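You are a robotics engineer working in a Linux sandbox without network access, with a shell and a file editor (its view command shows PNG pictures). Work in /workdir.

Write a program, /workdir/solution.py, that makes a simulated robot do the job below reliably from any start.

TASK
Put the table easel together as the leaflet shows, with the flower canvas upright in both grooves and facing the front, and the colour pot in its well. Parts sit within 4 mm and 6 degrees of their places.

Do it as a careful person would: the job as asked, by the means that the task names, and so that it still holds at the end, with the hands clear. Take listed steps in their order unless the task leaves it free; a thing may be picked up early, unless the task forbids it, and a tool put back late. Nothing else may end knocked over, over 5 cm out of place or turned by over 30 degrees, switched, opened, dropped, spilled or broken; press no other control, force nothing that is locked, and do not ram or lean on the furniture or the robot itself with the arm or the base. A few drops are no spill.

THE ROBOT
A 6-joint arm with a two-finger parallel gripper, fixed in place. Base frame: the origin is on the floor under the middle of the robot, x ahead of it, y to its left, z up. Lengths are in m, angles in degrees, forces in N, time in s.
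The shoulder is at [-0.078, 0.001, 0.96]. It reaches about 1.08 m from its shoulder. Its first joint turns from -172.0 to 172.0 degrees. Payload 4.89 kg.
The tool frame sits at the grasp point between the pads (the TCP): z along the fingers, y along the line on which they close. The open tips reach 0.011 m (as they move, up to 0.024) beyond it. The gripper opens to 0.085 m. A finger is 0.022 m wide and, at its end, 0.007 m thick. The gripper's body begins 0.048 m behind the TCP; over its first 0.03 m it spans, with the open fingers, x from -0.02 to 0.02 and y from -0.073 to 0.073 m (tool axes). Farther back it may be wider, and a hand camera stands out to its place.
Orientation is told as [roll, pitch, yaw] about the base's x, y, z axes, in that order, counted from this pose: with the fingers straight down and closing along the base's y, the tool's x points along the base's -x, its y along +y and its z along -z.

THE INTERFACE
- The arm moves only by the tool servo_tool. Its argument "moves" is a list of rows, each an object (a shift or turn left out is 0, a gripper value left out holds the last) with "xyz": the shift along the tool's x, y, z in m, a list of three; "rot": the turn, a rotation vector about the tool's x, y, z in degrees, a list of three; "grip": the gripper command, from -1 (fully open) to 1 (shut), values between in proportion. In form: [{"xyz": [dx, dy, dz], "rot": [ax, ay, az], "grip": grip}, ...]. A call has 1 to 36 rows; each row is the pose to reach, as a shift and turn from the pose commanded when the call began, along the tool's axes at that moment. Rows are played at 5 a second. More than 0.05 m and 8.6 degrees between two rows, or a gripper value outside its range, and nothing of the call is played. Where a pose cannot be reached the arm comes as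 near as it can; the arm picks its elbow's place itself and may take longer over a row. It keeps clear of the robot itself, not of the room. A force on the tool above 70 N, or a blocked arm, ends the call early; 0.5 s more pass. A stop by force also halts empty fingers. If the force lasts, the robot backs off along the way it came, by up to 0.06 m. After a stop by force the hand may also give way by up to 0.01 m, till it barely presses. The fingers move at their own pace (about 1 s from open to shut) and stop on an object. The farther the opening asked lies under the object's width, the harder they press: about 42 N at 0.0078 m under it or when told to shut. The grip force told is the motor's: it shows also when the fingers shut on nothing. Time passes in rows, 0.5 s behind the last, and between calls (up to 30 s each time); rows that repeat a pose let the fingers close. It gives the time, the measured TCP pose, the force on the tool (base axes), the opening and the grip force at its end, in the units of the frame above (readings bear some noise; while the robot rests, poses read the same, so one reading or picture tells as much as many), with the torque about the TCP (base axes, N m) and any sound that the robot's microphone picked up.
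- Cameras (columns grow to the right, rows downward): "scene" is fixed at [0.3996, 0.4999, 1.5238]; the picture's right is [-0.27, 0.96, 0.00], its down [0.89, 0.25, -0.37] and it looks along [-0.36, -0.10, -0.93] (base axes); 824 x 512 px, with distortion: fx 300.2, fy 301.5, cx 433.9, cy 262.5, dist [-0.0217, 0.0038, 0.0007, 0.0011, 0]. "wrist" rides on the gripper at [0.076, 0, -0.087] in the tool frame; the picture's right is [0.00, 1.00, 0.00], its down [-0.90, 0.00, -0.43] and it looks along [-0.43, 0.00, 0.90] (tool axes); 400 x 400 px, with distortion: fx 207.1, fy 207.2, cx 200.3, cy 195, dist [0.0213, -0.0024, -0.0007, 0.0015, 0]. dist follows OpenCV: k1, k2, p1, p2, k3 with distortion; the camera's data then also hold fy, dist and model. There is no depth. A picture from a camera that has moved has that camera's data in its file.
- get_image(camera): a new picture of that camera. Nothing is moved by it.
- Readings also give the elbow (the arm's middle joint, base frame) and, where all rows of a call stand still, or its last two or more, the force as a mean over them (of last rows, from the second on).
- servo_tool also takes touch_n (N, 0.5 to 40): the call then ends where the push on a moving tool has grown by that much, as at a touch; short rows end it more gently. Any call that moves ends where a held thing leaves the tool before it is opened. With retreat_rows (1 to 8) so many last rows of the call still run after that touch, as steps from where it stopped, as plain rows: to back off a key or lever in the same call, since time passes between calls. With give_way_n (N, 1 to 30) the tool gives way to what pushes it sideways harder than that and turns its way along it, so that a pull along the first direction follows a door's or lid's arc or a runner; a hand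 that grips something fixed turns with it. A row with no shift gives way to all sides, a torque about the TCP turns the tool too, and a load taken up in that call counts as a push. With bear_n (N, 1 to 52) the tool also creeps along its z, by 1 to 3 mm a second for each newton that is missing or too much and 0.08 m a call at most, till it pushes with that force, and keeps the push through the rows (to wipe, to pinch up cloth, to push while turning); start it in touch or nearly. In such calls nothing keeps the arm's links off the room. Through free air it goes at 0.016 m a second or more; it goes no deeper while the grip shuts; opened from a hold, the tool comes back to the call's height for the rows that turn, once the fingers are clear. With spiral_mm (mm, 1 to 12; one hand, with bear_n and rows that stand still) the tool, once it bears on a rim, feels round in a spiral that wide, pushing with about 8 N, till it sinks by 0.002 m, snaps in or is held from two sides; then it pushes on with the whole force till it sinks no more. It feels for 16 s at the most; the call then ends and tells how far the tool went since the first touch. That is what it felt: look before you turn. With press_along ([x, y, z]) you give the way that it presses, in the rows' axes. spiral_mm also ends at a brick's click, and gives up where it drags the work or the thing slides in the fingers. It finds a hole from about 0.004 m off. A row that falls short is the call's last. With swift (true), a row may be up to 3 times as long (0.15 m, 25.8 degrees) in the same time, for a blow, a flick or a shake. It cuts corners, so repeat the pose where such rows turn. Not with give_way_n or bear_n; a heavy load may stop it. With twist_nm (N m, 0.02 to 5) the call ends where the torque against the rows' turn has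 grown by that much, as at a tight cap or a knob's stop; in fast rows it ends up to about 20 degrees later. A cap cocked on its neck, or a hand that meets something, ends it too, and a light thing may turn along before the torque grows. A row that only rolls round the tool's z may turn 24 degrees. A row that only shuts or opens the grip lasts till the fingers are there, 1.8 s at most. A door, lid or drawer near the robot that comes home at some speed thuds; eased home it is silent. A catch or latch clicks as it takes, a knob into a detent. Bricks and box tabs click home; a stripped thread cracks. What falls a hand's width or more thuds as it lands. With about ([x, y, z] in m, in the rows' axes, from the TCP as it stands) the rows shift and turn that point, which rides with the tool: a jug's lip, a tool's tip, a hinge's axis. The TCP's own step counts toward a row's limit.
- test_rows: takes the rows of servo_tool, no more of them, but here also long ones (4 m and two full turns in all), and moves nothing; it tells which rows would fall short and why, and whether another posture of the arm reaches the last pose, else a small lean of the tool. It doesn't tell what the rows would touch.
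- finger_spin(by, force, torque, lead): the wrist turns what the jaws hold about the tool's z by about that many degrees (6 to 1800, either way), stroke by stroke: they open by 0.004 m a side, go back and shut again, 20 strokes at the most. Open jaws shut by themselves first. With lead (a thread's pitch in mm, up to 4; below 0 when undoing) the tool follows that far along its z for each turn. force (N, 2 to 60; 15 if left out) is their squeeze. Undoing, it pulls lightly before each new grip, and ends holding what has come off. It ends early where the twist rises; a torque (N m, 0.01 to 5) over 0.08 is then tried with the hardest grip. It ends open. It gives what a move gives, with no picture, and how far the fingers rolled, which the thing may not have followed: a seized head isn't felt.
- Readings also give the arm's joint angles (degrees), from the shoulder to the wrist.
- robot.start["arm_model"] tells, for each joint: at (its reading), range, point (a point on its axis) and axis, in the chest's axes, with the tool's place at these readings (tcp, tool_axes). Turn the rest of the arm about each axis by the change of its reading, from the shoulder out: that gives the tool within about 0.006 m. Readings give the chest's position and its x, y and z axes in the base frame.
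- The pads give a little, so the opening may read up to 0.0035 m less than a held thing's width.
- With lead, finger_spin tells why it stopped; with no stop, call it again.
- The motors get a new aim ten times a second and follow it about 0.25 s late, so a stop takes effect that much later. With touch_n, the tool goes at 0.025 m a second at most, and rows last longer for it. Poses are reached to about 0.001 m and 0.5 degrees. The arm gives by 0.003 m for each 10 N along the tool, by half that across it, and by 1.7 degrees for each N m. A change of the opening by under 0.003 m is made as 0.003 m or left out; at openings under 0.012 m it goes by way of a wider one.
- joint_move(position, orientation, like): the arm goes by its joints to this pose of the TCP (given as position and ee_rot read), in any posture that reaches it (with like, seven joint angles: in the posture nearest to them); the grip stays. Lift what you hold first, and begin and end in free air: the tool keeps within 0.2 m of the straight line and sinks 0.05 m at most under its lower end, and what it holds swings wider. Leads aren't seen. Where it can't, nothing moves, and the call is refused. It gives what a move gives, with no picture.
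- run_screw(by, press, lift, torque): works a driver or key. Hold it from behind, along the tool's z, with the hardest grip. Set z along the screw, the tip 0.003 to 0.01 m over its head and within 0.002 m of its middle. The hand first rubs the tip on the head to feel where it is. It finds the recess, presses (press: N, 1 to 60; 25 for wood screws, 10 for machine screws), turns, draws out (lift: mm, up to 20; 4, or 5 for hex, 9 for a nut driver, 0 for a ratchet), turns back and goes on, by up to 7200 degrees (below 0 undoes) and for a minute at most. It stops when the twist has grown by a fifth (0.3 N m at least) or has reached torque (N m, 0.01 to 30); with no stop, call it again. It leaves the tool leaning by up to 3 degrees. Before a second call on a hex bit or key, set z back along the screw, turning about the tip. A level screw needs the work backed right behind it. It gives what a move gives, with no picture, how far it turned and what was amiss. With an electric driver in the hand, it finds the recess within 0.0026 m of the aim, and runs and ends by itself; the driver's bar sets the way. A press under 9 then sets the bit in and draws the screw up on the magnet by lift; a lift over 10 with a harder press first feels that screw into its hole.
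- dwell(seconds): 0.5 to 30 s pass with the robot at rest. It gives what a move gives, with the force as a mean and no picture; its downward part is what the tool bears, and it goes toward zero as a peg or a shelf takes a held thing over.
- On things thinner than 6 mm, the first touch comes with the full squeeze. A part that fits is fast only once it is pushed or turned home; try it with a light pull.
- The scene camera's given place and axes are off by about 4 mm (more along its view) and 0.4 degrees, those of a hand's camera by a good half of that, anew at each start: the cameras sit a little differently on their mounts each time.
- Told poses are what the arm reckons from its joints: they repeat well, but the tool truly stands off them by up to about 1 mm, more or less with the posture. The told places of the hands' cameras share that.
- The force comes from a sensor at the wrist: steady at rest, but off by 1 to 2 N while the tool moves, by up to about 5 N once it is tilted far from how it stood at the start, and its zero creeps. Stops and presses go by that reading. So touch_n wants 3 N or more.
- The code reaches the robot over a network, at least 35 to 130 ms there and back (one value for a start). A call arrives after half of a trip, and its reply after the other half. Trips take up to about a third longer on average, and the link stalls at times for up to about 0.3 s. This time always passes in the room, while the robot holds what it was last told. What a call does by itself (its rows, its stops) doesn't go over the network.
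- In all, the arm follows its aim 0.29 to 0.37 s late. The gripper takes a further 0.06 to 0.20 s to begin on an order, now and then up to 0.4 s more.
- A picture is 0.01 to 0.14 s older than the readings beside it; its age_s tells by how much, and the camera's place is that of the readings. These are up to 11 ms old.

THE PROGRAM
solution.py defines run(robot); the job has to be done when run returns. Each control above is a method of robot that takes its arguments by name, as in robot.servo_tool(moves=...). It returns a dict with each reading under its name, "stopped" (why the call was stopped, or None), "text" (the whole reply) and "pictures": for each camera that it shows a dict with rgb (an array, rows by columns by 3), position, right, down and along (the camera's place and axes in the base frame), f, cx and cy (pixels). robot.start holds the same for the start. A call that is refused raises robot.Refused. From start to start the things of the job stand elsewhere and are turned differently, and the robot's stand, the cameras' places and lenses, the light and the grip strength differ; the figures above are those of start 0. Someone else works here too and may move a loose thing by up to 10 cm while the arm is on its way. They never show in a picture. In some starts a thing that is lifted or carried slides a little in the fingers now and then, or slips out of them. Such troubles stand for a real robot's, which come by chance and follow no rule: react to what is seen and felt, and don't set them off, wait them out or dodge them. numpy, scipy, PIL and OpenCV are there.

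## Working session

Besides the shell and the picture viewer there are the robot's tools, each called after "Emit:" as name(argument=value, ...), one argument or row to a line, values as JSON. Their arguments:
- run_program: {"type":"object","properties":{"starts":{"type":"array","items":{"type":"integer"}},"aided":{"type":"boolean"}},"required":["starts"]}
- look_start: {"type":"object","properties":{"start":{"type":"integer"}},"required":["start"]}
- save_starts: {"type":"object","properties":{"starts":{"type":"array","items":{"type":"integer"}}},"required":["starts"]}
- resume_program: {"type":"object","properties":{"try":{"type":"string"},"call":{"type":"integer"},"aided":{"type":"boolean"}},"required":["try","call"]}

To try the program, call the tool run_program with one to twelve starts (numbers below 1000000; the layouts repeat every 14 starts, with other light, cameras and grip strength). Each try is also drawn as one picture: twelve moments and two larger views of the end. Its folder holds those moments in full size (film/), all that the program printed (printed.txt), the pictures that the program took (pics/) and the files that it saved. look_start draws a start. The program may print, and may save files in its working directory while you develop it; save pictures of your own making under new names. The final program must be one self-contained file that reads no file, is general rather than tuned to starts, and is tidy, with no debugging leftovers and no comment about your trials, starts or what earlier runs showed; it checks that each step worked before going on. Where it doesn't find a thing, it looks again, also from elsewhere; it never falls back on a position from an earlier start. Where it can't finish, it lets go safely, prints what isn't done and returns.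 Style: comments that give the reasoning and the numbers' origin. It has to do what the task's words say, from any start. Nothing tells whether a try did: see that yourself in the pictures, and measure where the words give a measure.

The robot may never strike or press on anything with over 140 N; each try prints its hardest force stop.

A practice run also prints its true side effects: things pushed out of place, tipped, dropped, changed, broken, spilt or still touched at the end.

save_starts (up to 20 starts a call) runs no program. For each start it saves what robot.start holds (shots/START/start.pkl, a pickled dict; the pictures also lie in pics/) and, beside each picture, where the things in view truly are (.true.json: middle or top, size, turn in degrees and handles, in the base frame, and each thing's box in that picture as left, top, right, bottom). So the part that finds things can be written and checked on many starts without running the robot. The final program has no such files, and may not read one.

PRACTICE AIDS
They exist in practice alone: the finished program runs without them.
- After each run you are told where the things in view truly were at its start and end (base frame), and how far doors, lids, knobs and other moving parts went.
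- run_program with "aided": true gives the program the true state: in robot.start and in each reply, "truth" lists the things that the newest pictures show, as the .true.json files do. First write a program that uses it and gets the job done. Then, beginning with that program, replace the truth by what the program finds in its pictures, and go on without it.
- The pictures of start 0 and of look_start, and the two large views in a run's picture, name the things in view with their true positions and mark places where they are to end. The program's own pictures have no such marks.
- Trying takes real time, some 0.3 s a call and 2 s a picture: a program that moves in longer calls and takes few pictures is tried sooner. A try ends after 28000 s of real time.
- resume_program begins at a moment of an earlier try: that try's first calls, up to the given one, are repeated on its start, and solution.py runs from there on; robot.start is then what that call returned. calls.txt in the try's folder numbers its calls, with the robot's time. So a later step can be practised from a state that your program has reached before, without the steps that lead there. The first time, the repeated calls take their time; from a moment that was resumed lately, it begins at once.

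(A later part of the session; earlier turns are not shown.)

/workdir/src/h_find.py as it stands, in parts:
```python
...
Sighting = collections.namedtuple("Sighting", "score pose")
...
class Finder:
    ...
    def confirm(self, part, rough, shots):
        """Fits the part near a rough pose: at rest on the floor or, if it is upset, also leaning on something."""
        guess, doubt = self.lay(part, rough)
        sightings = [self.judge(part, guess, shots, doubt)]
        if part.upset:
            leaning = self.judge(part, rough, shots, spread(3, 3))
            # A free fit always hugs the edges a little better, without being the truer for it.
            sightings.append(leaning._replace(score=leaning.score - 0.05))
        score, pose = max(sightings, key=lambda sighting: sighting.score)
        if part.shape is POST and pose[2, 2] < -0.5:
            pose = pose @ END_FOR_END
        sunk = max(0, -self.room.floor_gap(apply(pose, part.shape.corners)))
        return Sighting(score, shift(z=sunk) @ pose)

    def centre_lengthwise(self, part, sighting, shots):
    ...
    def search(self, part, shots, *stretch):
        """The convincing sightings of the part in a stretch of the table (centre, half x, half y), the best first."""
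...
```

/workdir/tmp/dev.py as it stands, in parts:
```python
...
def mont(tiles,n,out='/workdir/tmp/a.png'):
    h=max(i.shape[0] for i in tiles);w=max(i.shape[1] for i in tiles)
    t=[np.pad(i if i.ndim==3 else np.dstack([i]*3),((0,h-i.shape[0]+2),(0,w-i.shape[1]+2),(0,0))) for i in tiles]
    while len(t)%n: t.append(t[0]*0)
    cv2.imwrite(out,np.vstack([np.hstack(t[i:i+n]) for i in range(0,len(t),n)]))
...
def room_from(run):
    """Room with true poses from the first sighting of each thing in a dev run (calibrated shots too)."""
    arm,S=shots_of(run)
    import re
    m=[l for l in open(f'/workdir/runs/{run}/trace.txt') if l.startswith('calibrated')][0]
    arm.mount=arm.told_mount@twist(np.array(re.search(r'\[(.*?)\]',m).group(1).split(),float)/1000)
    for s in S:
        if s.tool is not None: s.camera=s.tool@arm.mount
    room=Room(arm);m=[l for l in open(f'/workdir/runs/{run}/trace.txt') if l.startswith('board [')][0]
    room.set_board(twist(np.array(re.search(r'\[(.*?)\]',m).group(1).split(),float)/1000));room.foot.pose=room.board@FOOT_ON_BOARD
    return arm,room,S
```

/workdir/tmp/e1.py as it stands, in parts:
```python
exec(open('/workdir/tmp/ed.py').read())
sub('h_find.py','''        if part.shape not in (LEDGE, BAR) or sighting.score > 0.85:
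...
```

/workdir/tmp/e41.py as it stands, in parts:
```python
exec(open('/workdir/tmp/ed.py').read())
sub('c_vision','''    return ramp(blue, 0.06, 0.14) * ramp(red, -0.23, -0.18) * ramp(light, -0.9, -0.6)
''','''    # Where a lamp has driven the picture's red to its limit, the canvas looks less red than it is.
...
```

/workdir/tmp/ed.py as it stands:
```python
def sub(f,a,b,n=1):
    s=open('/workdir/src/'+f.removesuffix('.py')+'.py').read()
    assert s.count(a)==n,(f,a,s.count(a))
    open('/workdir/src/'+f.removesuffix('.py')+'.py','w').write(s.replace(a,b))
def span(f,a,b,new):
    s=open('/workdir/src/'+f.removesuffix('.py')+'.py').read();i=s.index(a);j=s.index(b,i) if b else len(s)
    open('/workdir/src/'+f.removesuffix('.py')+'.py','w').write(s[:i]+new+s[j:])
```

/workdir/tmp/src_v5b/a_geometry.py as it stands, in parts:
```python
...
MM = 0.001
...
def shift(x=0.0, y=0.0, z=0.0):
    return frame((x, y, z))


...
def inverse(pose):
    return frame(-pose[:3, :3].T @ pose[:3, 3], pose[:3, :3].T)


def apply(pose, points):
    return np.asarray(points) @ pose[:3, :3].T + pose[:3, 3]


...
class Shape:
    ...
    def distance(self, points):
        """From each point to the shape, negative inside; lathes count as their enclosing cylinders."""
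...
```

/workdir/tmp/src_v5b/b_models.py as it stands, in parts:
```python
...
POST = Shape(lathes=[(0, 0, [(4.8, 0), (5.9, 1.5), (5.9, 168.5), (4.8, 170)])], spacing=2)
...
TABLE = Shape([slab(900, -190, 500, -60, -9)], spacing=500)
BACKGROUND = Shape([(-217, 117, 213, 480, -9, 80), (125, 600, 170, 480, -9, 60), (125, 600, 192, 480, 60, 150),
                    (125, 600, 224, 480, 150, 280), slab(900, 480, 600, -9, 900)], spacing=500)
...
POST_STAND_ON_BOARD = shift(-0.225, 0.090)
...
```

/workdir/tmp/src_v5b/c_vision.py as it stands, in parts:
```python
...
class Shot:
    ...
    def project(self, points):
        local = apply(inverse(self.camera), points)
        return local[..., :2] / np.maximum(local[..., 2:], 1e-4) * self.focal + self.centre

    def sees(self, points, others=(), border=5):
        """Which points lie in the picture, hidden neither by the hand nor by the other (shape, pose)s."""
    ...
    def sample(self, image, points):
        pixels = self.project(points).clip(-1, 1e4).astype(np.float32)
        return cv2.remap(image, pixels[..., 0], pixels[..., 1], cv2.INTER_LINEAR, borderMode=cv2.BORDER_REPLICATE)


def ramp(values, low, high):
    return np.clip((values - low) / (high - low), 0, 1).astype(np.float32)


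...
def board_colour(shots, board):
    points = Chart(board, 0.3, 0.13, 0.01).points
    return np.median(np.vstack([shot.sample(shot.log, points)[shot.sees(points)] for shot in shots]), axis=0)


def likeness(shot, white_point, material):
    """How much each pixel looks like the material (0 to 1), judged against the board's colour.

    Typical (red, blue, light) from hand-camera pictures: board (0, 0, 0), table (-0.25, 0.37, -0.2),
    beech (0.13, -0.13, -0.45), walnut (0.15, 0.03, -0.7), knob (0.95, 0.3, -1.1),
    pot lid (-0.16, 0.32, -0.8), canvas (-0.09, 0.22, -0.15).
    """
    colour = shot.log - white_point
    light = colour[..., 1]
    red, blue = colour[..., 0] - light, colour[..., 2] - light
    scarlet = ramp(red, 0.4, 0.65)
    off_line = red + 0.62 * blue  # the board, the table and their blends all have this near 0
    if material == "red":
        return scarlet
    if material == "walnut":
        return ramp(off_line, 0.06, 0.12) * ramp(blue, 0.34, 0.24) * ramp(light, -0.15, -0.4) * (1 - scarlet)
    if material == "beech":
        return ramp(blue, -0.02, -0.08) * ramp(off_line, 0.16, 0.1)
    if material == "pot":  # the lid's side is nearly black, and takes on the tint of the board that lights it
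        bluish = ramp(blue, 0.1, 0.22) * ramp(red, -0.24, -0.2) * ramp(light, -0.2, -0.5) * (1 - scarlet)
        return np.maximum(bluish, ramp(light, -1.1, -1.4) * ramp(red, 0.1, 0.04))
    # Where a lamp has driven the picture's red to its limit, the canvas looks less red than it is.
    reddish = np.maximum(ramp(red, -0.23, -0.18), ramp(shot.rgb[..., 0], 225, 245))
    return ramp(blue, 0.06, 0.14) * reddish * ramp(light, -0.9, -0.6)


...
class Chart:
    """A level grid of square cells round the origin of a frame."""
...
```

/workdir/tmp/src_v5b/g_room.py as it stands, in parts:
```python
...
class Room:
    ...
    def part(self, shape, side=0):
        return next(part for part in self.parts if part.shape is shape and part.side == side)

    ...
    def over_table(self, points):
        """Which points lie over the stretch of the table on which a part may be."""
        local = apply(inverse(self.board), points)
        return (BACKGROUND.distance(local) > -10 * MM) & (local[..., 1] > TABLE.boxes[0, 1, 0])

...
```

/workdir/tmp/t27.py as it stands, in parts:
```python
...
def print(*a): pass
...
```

```bash
cd /workdir && cat > tmp/c.sh <<'E'
#!/bin/bash
# condensed trace: c.sh RUN [from-regex] [lines]
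awk -v p="${2:-DROP}" '$0~p{f=1} f' /workdir/runs/$1/trace.txt | grep -v "servo\|^hold\|^truth \|^misfit\|judge foot" | awk '/picture/{printf "P%s ", $3; next} /^judge/{j=$0; n++; next} {if(n){print "   (" n " judges) last: " j; n=0}; print}' | cut -c1-200 | head -${3:-40}
E
for s in 301 304; do echo "--- $s"; bash tmp/c.sh 037_start$s DROP 36; done
```

```text
--- 301
DROP right post row 7 of 14 at [ 42.2   3.5 155.5]
   #38 dwell t=81.1 n=1 {'seconds': 2} p=[0.5379, 0.549, 0.9754] r=[0.6, 0.0, 31.7] F=[-0.3, 0.3, 0.1] gap=0.0  
P18 !! Trouble: dropped.
P19 P20 P21 P22 P23 P24 P25 P26 P27 P28 P29 P30 P31    (150 judges) last: judge canvas [89.8] [90.9] at [732.5 552.2 793.3] tilt 0.0 yaw -88.7
===== mount right post 1
P32 P33 P34 P35    (45 judges) last: judge right post [62.1 53.3 54.4 53.2] [100.   91.9  97.7  97.7] at [464.4 844.9 850.1] tilt 111.6 yaw -120.9
direct 6.888237608075276 39.455619261076855 29.941163639012583
P36 P37    (3 judges) last: judge right post [53.1] [95.7] at [465.4 845.4 851.5] tilt 114.0 yaw -121.5
!! Trouble: the fingers did not get the right post.
P38 P39 ===== mount right post 1
P40 P41 P42 P43    (43 judges) last: judge right post [55.8 57.2 50.7 52.8] [88.5 93.9 92.3 92.3] at [443.3 823.  864. ] tilt 65.0 yaw -52.3
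direct 8.001855368306133 37.74156664722045 29.941451715053347
P44    (2 judges) last: judge right post [51.9 45.8 57.3 60.3 50.1] [91.2 72.3 96.9 96.9 73. ] at [463.2 834.7 860.6] tilt 65.5 yaw -52.3
!! Trouble: the right post does not lie as it seemed to.
P45 P46 ===== mount right post 1
P47 P48 P49 P50    (43 judges) last: judge right post [56.4 61.5 49.8 50.1] [88.4 92.2 84.4 84.4] at [445.4 825.3 892.5] tilt 48.1 yaw -81.2
direct 3.024349383515748 34.20431287513277 14.962637184570415
P51    (1 judges) last: judge right post [27.9] [0.] at [470.5 854.5 856.7] tilt 48.6 yaw -80.9
!! Trouble: the right post is no longer where it was.
P52 P53 ===== mount right post 1
P54 P55 P56 P57 P58 P59 P60 P61 P62 P63 P64 P65 P66 P67 P68 P69 P70 P71 P72    (238 judges) last: judge canvas [88.8] [92.3] at [733.1 551.9 793.4] tilt 0.0 yaw -89.3
direct 9.124129259839698 43.59404585542776 29.942008446335606
P73    (2 judges) last: judge right post [47.4 52.3 47.5 58.3 44.5] [68.3 84.1 95.3 97.4 52.2] at [465.6 834.1 846.8] tilt 106.2 yaw 148.2
!! Trouble: the right post does not lie as it seemed to.
P74 P75 ===== mount right post 1
P76 P77 P78 P79    (46 judges) last: judge right post [49.5 61.3 46.5 48.9] [83.  88.1 88.8 89. ] at [436.5 812.5 866.8] tilt 64.7 yaw -8.3
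direct 3.984091388440139 46.60997131202057 14.962183076680512
P80    (1 judges) last: judge right post [32.2] [14.8] at [452.3 834.2 850.1] tilt 60.7 yaw -7.1
!! Trouble: the right post is no longer where it was.
P81 P82 !! Not done: the easel lacks its right post, left post, ledge, canvas, clamp bar, right knob, left knob, colour pot.
cpu 190.608687183
--- 304
DROP right post row 11 of 14 at [ 71.7   0.2 139.8]
   #38 dwell t=82.6 n=1 {'seconds': 2} p=[0.6173, 0.6456, 0.9587] r=[0.3, -0.2, 45.2] F=[-0.1, 0.7, 0.0] gap=0.0  
P18 !! Trouble: dropped.
P19 P20 P21 P22 P23 P24 P25 P26 P27 P28 P29 P30 P31 P32 P33 P34 P35 P36 P37 P38 P39 P40 P41 P42 P43 P44 P45 P46 P47 P48 P49 P50 P51 P52 P53 P54 P55 P56 P57 P58 P59 P60 P61 P62 P63 P64 P65 P66 P67 P68 
!! Trouble: the right post is not to be found.
P70 P71 ===== mount right post 1
P72 P73 P74 P75 P76 P77 P78 P79 P80 P81 P82 P83 P84 P85 P86 P87 P88 P89 P90 P91 P92 P93 P94 P95 P96 P97 P98 P99 P100 P101 P102 P103 P104 P105 P106 P107 P108 P109 P110 P111 P112 P113 P114 P115 P116 P11
stopover 11.266206971667359 25.062972303405058 30.046446487444324 0
P123 P124    (3 judges) last: judge right post [45.5] [100.] at [480.  924.8 827.6] tilt 84.9 yaw 150.8
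!! Trouble: the fingers did not get the right post.
P125 P126 ===== mount right post 1
P127 P128 P129 P130    (35 judges) last: judge right post [50.  55.6 52.6 49.6] [100. 100. 100. 100.] at [479.8 962.9 824. ] tilt 97.7 yaw 145.8
!! Trouble: no grasp gets the right post to its seat.
P131 P132 ===== mount right post 1
P133 P134 P135 P136    (33 judges) last: judge right post [39.1 38.2 52.2 54.3] [67.3 67.2 79.1 79. ] at [442.8 884.4 831.4] tilt 84.0 yaw 177.6
!! Trouble: no grasp gets the right post to its seat.
P137 P138 ===== mount right post 1
P139 P140 P141 P142    (37 judges) last: judge right post [51.4 48.2 49.2 51.6] [93.2 93.2 93.6 93.6] at [479.8 958.9 829.7] tilt 96.7 yaw 150.7
stopover 13.639480020531064 23.133851061382867 30.046446487444324 0
P143 P144    (3 judges) last: judge right post [41.9] [100.] at [457.4 927.  831.4] tilt 96.7 yaw 161.4
!! Trouble: the fingers did not get the right post.
P145 P146 ===== mount right post 1
P147 P148 P149 P150    (35 judges) last: judge right post [58.8 61.1 52.4 57.2] [100. 100. 100. 100.] at [456.1 936.1 824.8] tilt 99.0 yaw 24.8
direct 24.823157723463133 36.94479551132943 44.9139364192115
P151 P152    (3 judges) last: judge right post [49.7] [94.1] at [457.  918.5 823.5] tilt 99.2 yaw 24.8
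!! Trouble: the fingers did not get the right post.
P153 P154 !! Not done: the easel lacks its right post, left post, ledge, canvas, clamp bar, right knob, left knob, colour pot.
cpu 424.276690035
```

```bash
cd /workdir && for s in 306 307; do echo "--- $s"; bash tmp/c.sh 037_start$s "DROP left" 40 | cut -c1-170; done; sed -n 1,100p src/g_room.py
```

```text
--- 306
DROP left post row 5 of 10 at [-99.5   5.1 139.6]
   #107 dwell t=252.8 n=1 {'seconds': 2} p=[0.3948, 0.6013, 0.9599] r=[0.0, -0.2, 47.3] F=[-0.2, -0.2, -0.2] gap=0.0  
P45 !! Trouble: dropped.
P46 P47 P48 P49 P50 P51 P52 P53 P54 P55 P56 P57 P58 P59 P60 P61 P62 P63 P64 P65 P66 P67 P68 P69 P70    (286 judges) last: judge right post [91.9 95.9] [95.  99.7] at [566
===== mount left post -1
P71 P72 P73 P74 P75 P76 P77 P78 P79 P80 P81 P82 P83 P84 P85 P86 P87 P88 P89 P90 P91 P92 P93 P94 P95 P96 P97 P98 P99 P100 P101    (384 judges) last: judge left knob [88.9 
direct 10.4122546058341 30.001157021069144 30.189483097377526
P102    (1 judges) last: judge left post [24.6] [44.] at [450.1 871.1 825.6] tilt 1.0 yaw -49.5
!! Trouble: the left post is no longer where it was.
P103 P104    (1 judges) last: judge right post [91.9 96.6] [94.8 99.8] at [566.9 597.2 840.1] tilt 0.2 yaw -0.1
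===== mount left post -1
P105 P106 P107 P108    (52 judges) last: judge left knob [91.2] [90.2] at [499.1 725.4 752.8] tilt 0.0 yaw 0.1
direct 10.773887848827215 28.282560437068355 30.189262654511477
P109    (1 judges) last: judge left post [37.1] [77.1] at [456.3 869.  823.8] tilt 3.3 yaw -49.3
!! Trouble: the left post is no longer where it was.
P110 P111    (1 judges) last: judge right post [93.6 96.8] [94.6 99.8] at [566.9 597.3 840.3] tilt 0.1 yaw 0.0
===== mount left post -1
P112 P113 P114 P115 P116 P117 P118 P119    (119 judges) last: judge left knob [91.2 88.6 84.2 94.2] [91.3 96.3 99.5 96.8] at [499.4 725.4 753.2] tilt 0.1 yaw 0.1
!! Trouble: no grasp gets the left post to its seat.
P120 P121    (1 judges) last: judge right post [92.8 94.5] [95.  99.6] at [566.9 597.1 840. ] tilt 0.2 yaw -0.1
===== mount left post -1
P122 P123 P124 P125    (57 judges) last: judge left knob [90.1 89.5 84.  91.2] [90.1 97.7 99.6 98. ] at [499.4 725.4 753.2] tilt 0.0 yaw 0.1
!! Trouble: no grasp gets the left post to its seat.
P126 P127    (1 judges) last: judge right post [92.  96.4] [94.8 99.9] at [567.  597.2 840.2] tilt 0.2 yaw -0.0
===== mount left post -1
P128 P129 P130 P131    (57 judges) last: judge left knob [90.1 89.9 86.6 92.8] [86.8 97.5 99.8 97.2] at [499.2 725.6 753.4] tilt 0.0 yaw 0.1
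!! Trouble: no grasp gets the left post to its seat.
P132 P133    (1 judges) last: judge right post [92.7 93.7] [95.2 99.7] at [567.  597.2 840.1] tilt 0.2 yaw -0.0
!! Not done: the easel lacks its left post, ledge, canvas, clamp bar, right knob, left knob, colour pot.
cpu 346.135308212
--- 307
DROP left post row 7 of 10 at [-72.2   0.8 140. ]
   #98 dwell t=243.7 n=1 {'seconds': 2} p=[0.5446, 0.5119, 0.9607] r=[0.1, -0.3, 44.9] F=[-0.4, 0.3, 0.4] gap=0.0  
P41 !! Trouble: dropped.
P42 P43 P44 P45 P46 P47 P48 P49 P50 P51 P52 P53 P54 P55 P56 P57 P58 P59 P60 P61 P62 P63 P64 P65 P66 P67 P68 P69 P70 P71 P72 P73 P74 P75 P76 P77 P78 P79 P80 P81 P82 P83 P8
===== mount left post -1
P95 P96 P97 P98    (53 judges) last: judge left knob [85.3 95.  93.8] [90.5 96.  95.6] at [578.7 646.2 753.3] tilt 0.0 yaw -45.0
direct 10.53946372600325 30.91019068430948 30.178736556442082
P99    (1 judges) last: judge left post [26.4] [47.8] at [754.7 666.9 825.6] tilt 1.6 yaw -0.2
!! Trouble: the left post is no longer where it was.
P100 P101    (1 judges) last: judge right post [95.4 95.8] [91.1 98.8] at [646.2 409.8 840.4] tilt 0.1 yaw -45.0
===== mount left post -1
P102 P103 P104 P105    (52 judges) last: judge left knob [87.  95.  93.7] [90.4 95.7 95.7] at [578.7 646.  753.3] tilt 0.0 yaw -45.0
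direct 10.518433596213844 30.84162648003649 30.178570440485878
P106    (1 judges) last: judge left post [36.8] [75.3] at [754.  666.9 824.4] tilt 1.4 yaw -0.2
!! Trouble: the left post is no longer where it was.
P107 P108    (1 judges) last: judge right post [97.1 94.6] [91.1 99.7] at [646.4 409.8 840.4] tilt 0.0 yaw -45.0
===== mount left post -1
P109 P110 P111 P112    (56 judges) last: judge left knob [86.9 91.6 88.1] [90.3 94.5 91.3] at [578.9 646.2 753.4] tilt 0.0 yaw -45.0
direct 12.945005320688558 29.280029798091437 30.178604547301862
P113    (1 judges) last: judge left post [33.5] [51.4] at [753.4 667.4 825.3] tilt 1.4 yaw -0.2
!! Trouble: the left post is no longer where it was.
P114 P115    (1 judges) last: judge right post [96.6 96.6] [89.4 99.3] at [646.3 409.9 840.4] tilt 0.1 yaw -45.0
===== mount left post -1
P116 P117 P118 P119    (55 judges) last: judge left knob [85.6 90.2 80.7] [90.8 95.4 92.7] at [578.8 646.2 753.4] tilt 0.0 yaw -45.0
direct 10.765039024035477 29.11748632920467 30.178536999112254
P120 P121    (4 judges) last: judge left post [29.5] [67.7] at [758.2 666.6 825.2] tilt 2.2 yaw -0.3
!! Trouble: the left post is no longer where it was.
P122 P123    (1 judges) last: judge right post [95.9 95.2] [91.5 99.2] at [646.7 409.9 840.6] tilt 0.1 yaw -44.9
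===== mount left post -1
P124 P125 P126 P127    (58 judges) last: judge left knob [87.4 91.7 82.9] [92.8 94.  94.2] at [579.1 646.3 753.4] tilt 0.0 yaw -45.0
direct 13.12972734221416 29.846608962405227 30.17859404223086
P128    (1 judges) last: judge left post [41.9] [71.5] at [758.5 664.2 824.8] tilt 0.3 yaw -0.3
!! Trouble: the left post is no longer where it was.
P129 P130    (1 judges) last: judge right post [96.1 95.6] [91.1 99.5] at [646.8 409.8 840.4] tilt 0.1 yaw -45.0
!! Not done: the easel lacks its left post, ledge, canvas, clamp bar, right knob, left knob, colour pot.
cpu 340.557963371


# ----------------------------------------------------------------------------
# What stands where, and how the hand gets round it
# ----------------------------------------------------------------------------

TRAVEL_MARGIN = 18 * MM  # kept free round the hand and its load on the way, as the arm rounds corners
FLOOR_MARGIN = 1.5 * MM  # fingertips may come this near to the board or the table
LINK_RADIUS = 55 * MM    # the wrist's housings and the forearm


class Room:
    def __init__(self, arm):
        self.arm = arm
        self.board = None
        self.fixtures = {}  # shape: pose
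        self.foot = Part("foot", FOOT, "beech", [Z], 1, [], np.eye(4), 0)
        self.parts = make_kit()
        self.load = None  # what the hand carries: (shape, pose in the tool frame)

    def set_board(self, board):
        self.board = board
        self.fixtures = {POST_STAND: board @ POST_STAND_ON_BOARD, CANVAS_STAND: board @ CANVAS_STAND_ON_BOARD}

    def part(self, shape, side=0):
        return next(part for part in self.parts if part.shape is shape and part.side == side)

    def place(self, part):
        """Where the part belongs on the finished easel."""
        return self.foot.pose @ part.seat

    def move_easel(self, pose):
        """Puts the foot at this pose, with all that sits on it."""
        move = pose @ inverse(self.foot.pose)
        for part in [self.foot] + [part for part in self.parts if part.seated]:
            part.pose = move @ part.pose

    def post_top(self, side):
        return apply(self.part(POST, side).pose, POST_LENGTH * Z)

    def correction(self, part, pose):
        """The least move that takes the part from this pose to its place."""
        place, step = self.place(part), 1e-3 if part.round else 360 / part.spins
        return place @ turn(Z, step * round(heading(inverse(place) @ pose) / step)) @ inverse(pose)

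    def misfit(self, part):
        """How far a part is off its place, as a share of the 4 mm and 6 degrees that the task allows."""
        move, middle = self.correction(part, part.pose), apply(part.pose, part.shape.middle)
        turned = np.degrees(np.linalg.norm(untwist(move)[3:]))
        return max(np.linalg.norm(apply(move, middle) - middle) / (4 * MM), turned / 6)

    def entered(self, part, pose):
        """Whether the part would be in its seat or on the way in at this pose."""
        move, middle = self.correction(part, pose), apply(pose, part.shape.middle)
        way = apply(move, middle) - middle
        return (np.hypot(*way[:2]) < 8 * MM and -way[2] < part.entry - 1 * MM
                and np.linalg.norm(untwist(move)[3:]) < np.radians(15))

    @contextlib.contextmanager
    def built_up_to(self, part):
        """The room as it will be when this part's turn has come."""
        earlier = {other: other.pose for other in self.parts[:self.parts.index(part)] if not other.seated}
        for other in earlier:
            other.pose = self.place(other)
        try:
            yield
        finally:
            for other, pose in earlier.items():
                other.pose = pose

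    def things(self, *without):
        """The fixtures and the parts whose places are known, as (shape, pose)."""
        parts = [part for part in [self.foot] + self.parts if part.pose is not None and part not in without]
        return [(BACKGROUND, self.board), *self.fixtures.items()] + [(part.shape, part.pose) for part in parts]

    def over_table(self, points):
        """Which points lie over the stretch of the table on which a part may be."""
        local = apply(inverse(self.board), points)
        return (BACKGROUND.distance(local) > -10 * MM) & (local[..., 1] > TABLE.boxes[0, 1, 0])

    def floor_gap(self, points):
        local = apply(inverse(self.board), points)
        return np.minimum(BOARD.distance(local), TABLE.distance(local)).min()

    def gap(self, points, *without):
        """The least distance from the points to anything but the floor, up to 0.1 m."""
        least = 0.1
        for shape, pose in self.things(*without):
            local = apply(inverse(pose), points)
            local = local[((local - shape.middle) ** 2).sum(1) < (shape.radius + max(least, 0)) ** 2]
            if len(local):
                least = min(least, shape.distance(local).min())
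        return least

    def in_sight(self, eye, points, *without):
        """The share of the points that nothing hides from the eye."""
        hidden = [shape.hides(apply(inverse(pose), points), apply(inverse(pose), eye), -0.7 * MM)
                  for shape, pose in self.things(*without)]
        return 1 - np.any(hidden, axis=0).mean()
```

```bash
cd /workdir && cat > tmp/t55.py <<'E'
exec(open('/workdir/tmp/dev.py').read())
np.set_printoptions(precision=2)
for run in ['037_start30%d'%k for k in range(8)]:
    arm,room,S=room_from(run);W=[s for s in S if s.tool is not None]
    white=board_colour(W[1:4],room.board);sh=[];po=[]
    for s in W[1:45]:
        P=Chart(room.board@shift(-.06,.35,.03),.04,.03,.004).points.reshape(-1,3);k=s.sees(P)
        if k.any(): sh.append(s.sample(s.log,P[None])[0][k]-white)
    for s in W[1:12]:
        P=apply(room.board@POST_STAND_ON_BOARD@shift(-.035),POST.core);P=P[P[:,2]>.8];k=s.sees(P)
        if k.any(): po.append(s.sample(s.log,P[None])[0][k]-white)
    sh,po=np.vstack(sh),np.vstack(po)
    b=sh[:,2]-sh[:,1];b=b[b<-.05]
    print(run,'shirt blue',np.percentile(b,[5,50,90,97]),'post blue',np.percentile(po[:,2]-po[:,1],[1,5,50,95]))
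E
python3 tmp/t55.py
```

```text
037_start300 shirt blue [-0.65 -0.49 -0.24 -0.17] post blue [-0.18 -0.17 -0.12 -0.03]
037_start301 shirt blue [-0.68 -0.59 -0.45 -0.36] post blue [-0.17 -0.16 -0.11 -0.03]
037_start302 shirt blue [-0.66 -0.6  -0.46 -0.35] post blue [-0.15 -0.15 -0.11 -0.03]
037_start303 shirt blue [-0.63 -0.56 -0.45 -0.35] post blue [-0.14 -0.13 -0.09 -0.01]
037_start304 shirt blue [-0.64 -0.59 -0.47 -0.37] post blue [-0.17 -0.17 -0.13 -0.06]
037_start305 shirt blue [-0.66 -0.57 -0.42 -0.22] post blue [-0.18 -0.16 -0.12 -0.04]
037_start306 shirt blue [-0.65 -0.56 -0.4  -0.29] post blue [-0.16 -0.15 -0.11 -0.04]
037_start307 shirt blue [-0.69 -0.59 -0.43 -0.27] post blue [-0.18 -0.17 -0.11 -0.03]
```

```bash
cd /workdir && cat > tmp/e2.py <<'E'
exec(open('/workdir/tmp/ed.py').read())
sub('c_vision','''        return ramp(blue, -0.02, -0.08) * ramp(off_line, 0.16, 0.1)
''','''        return ramp(blue, -0.02, -0.08) * ramp(blue, -0.42, -0.3) * ramp(off_line, 0.16, 0.1)
''')
sub('c_vision','''    pot lid (-0.16, 0.32, -0.8), canvas (-0.09, 0.22, -0.15).
''','''    pot lid (-0.16, 0.32, -0.8), canvas (-0.09, 0.22, -0.15). The yellow shirt has a blue of -0.6.
''')
sub('g_room','''        local = apply(inverse(self.board), points)
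        return (BACKGROUND.distance(local) > -10 * MM) & (local[..., 1] > TABLE.boxes[0, 1, 0])
''','''        local = apply(inverse(self.board), points) * [1, 1, 0] + 30 * MM * Z  # what is above the tub is out too
        return (BACKGROUND.distance(local) > -10 * MM) & (local[..., 1] > TABLE.boxes[0, 1, 0])
''')
sub('h_find','''        return Sighting(score, shift(z=sunk) @ pose)
''','''        return Sighting(score * self.room.over_table(apply(pose, part.shape.middle)), shift(z=sunk) @ pose)
''')
E
python3 tmp/e2.py; cat > tmp/t56.py <<'E'
exec(open('/workdir/tmp/dev.py').read())
np.set_printoptions(precision=0)
C={'037_start301':(0,(.541,.594,.769),19),'037_start304':(0,(.596,.634,.86),19),'037_start305':(1,(.421,.746,.746),None),'037_start306':(1,(.422,.713,.746),46),'037_start307':(1,(.477,.489,.777),42)}
tiles=[]
for run,(k,c,n0) in C.items():
    arm,room,S=room_from(run);c=np.array(c)
    print(run,'post in foot frame',apply(inverse(room.foot.pose),c)*1000)
    if n0 is None:
        import re;t=open(f'/workdir/runs/{run}/trace.txt').read();n0=int(re.search(r'picture (\d+)',t[t.index('DROP left'):]).group(1))+1
    cand=[(np.linalg.norm(s.eye-c),i,s) for i,s in enumerate(S[n0-1:n0+40],n0) if s.tool is not None and s.sees(c[None],border=40)[0]]
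    for d,i,s in sorted(cand,key=lambda a:a[0])[:8:2]:
        u=s.project(c).astype(int);h=int(207*.13/d);im=np.pad(s.rgb[...,::-1].astype(np.uint8),((200,200),(200,200),(0,0)))[u[1]+200-h:u[1]+200+h,u[0]+200-h:u[0]+200+h]
        im=cv2.resize(im,(300,300),interpolation=cv2.INTER_CUBIC);cv2.putText(im,f'{run[-3:]} {i}',(4,16),0,.5,(0,255,255),1);tiles.append(im)
    while len(tiles)%4: tiles.append(tiles[0]*0)
mont(tiles,4)
E
python3 tmp/t56.py
```

```text
037_start301 post in foot frame [46. 47. 21.]
037_start304 post in foot frame [ 51. -12. 112.]
037_start305 post in foot frame [-124.  149.   -2.]
037_start306 post in foot frame [-73. 116.  -2.]
037_start307 post in foot frame [-104.  -65.   28.]
```

```bash
cd /workdir && ls && wc -l src/* && ls tmp | head -100
```

```text
build.py
pics
runs
shots
solution.py
src
start0
tmp
   225 src/a_geometry.py
    71 src/b_models.py
   155 src/c_vision.py
   136 src/d_fit.py
   144 src/e_arm.py
   122 src/f_parts.py
   181 src/g_room.py
   206 src/h_find.py
   173 src/h_plan.py
   218 src/i_look.py
   334 src/j_hand.py
   124 src/k_job.py
  2089 total
a.png
b.png
b.sh
c.sh
c9.npy
cal.py
cur.py
d.sh
dev.py
dims.py
drops.py
e1.py
e2.py
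e40.py
e41.py
e42.py
ed.py
h.py
held_a.pkl
held_b.pkl
hook.py
insp_a.pkl
insp_b.pkl
k.py
k2.py
lib0.py
lib1.py
lint.py
m.py
meas.py
meas2.py
mont.py
mounts.pkl
p152.pkl
pf.py
pics.py
plant.py
replay.py
replay_024_start107.txt
replay_024_start108.txt
s.sh
sc0.png
sc12.png
sc4.png
sc8.png
solution_v5.py
src_v1
src_v2
src_v3
src_v4
src_v5
src_v5b
t1.py
t10.py
t11.py
t12.py
t13.py
t14.py
t15.py
t16.py
t17.py
t18.py
t19.py
t2.py
t20.py
t21.py
t22.py
t23.py
t24.py
t25.py
t26.py
t27.py
t28.py
t3.py
t30.py
t31.py
t32.py
t33.py
t34.py
t35.py
t36.py
t4.py
t40.py
t41.py
t42.py
t43.py
t44.py
t45.py
t5.py
t50.py
t51.py
t52.py
t53.py
t54.py
t55.py
t56.py
t6.py
t7.py
t8.py
t9.py
```

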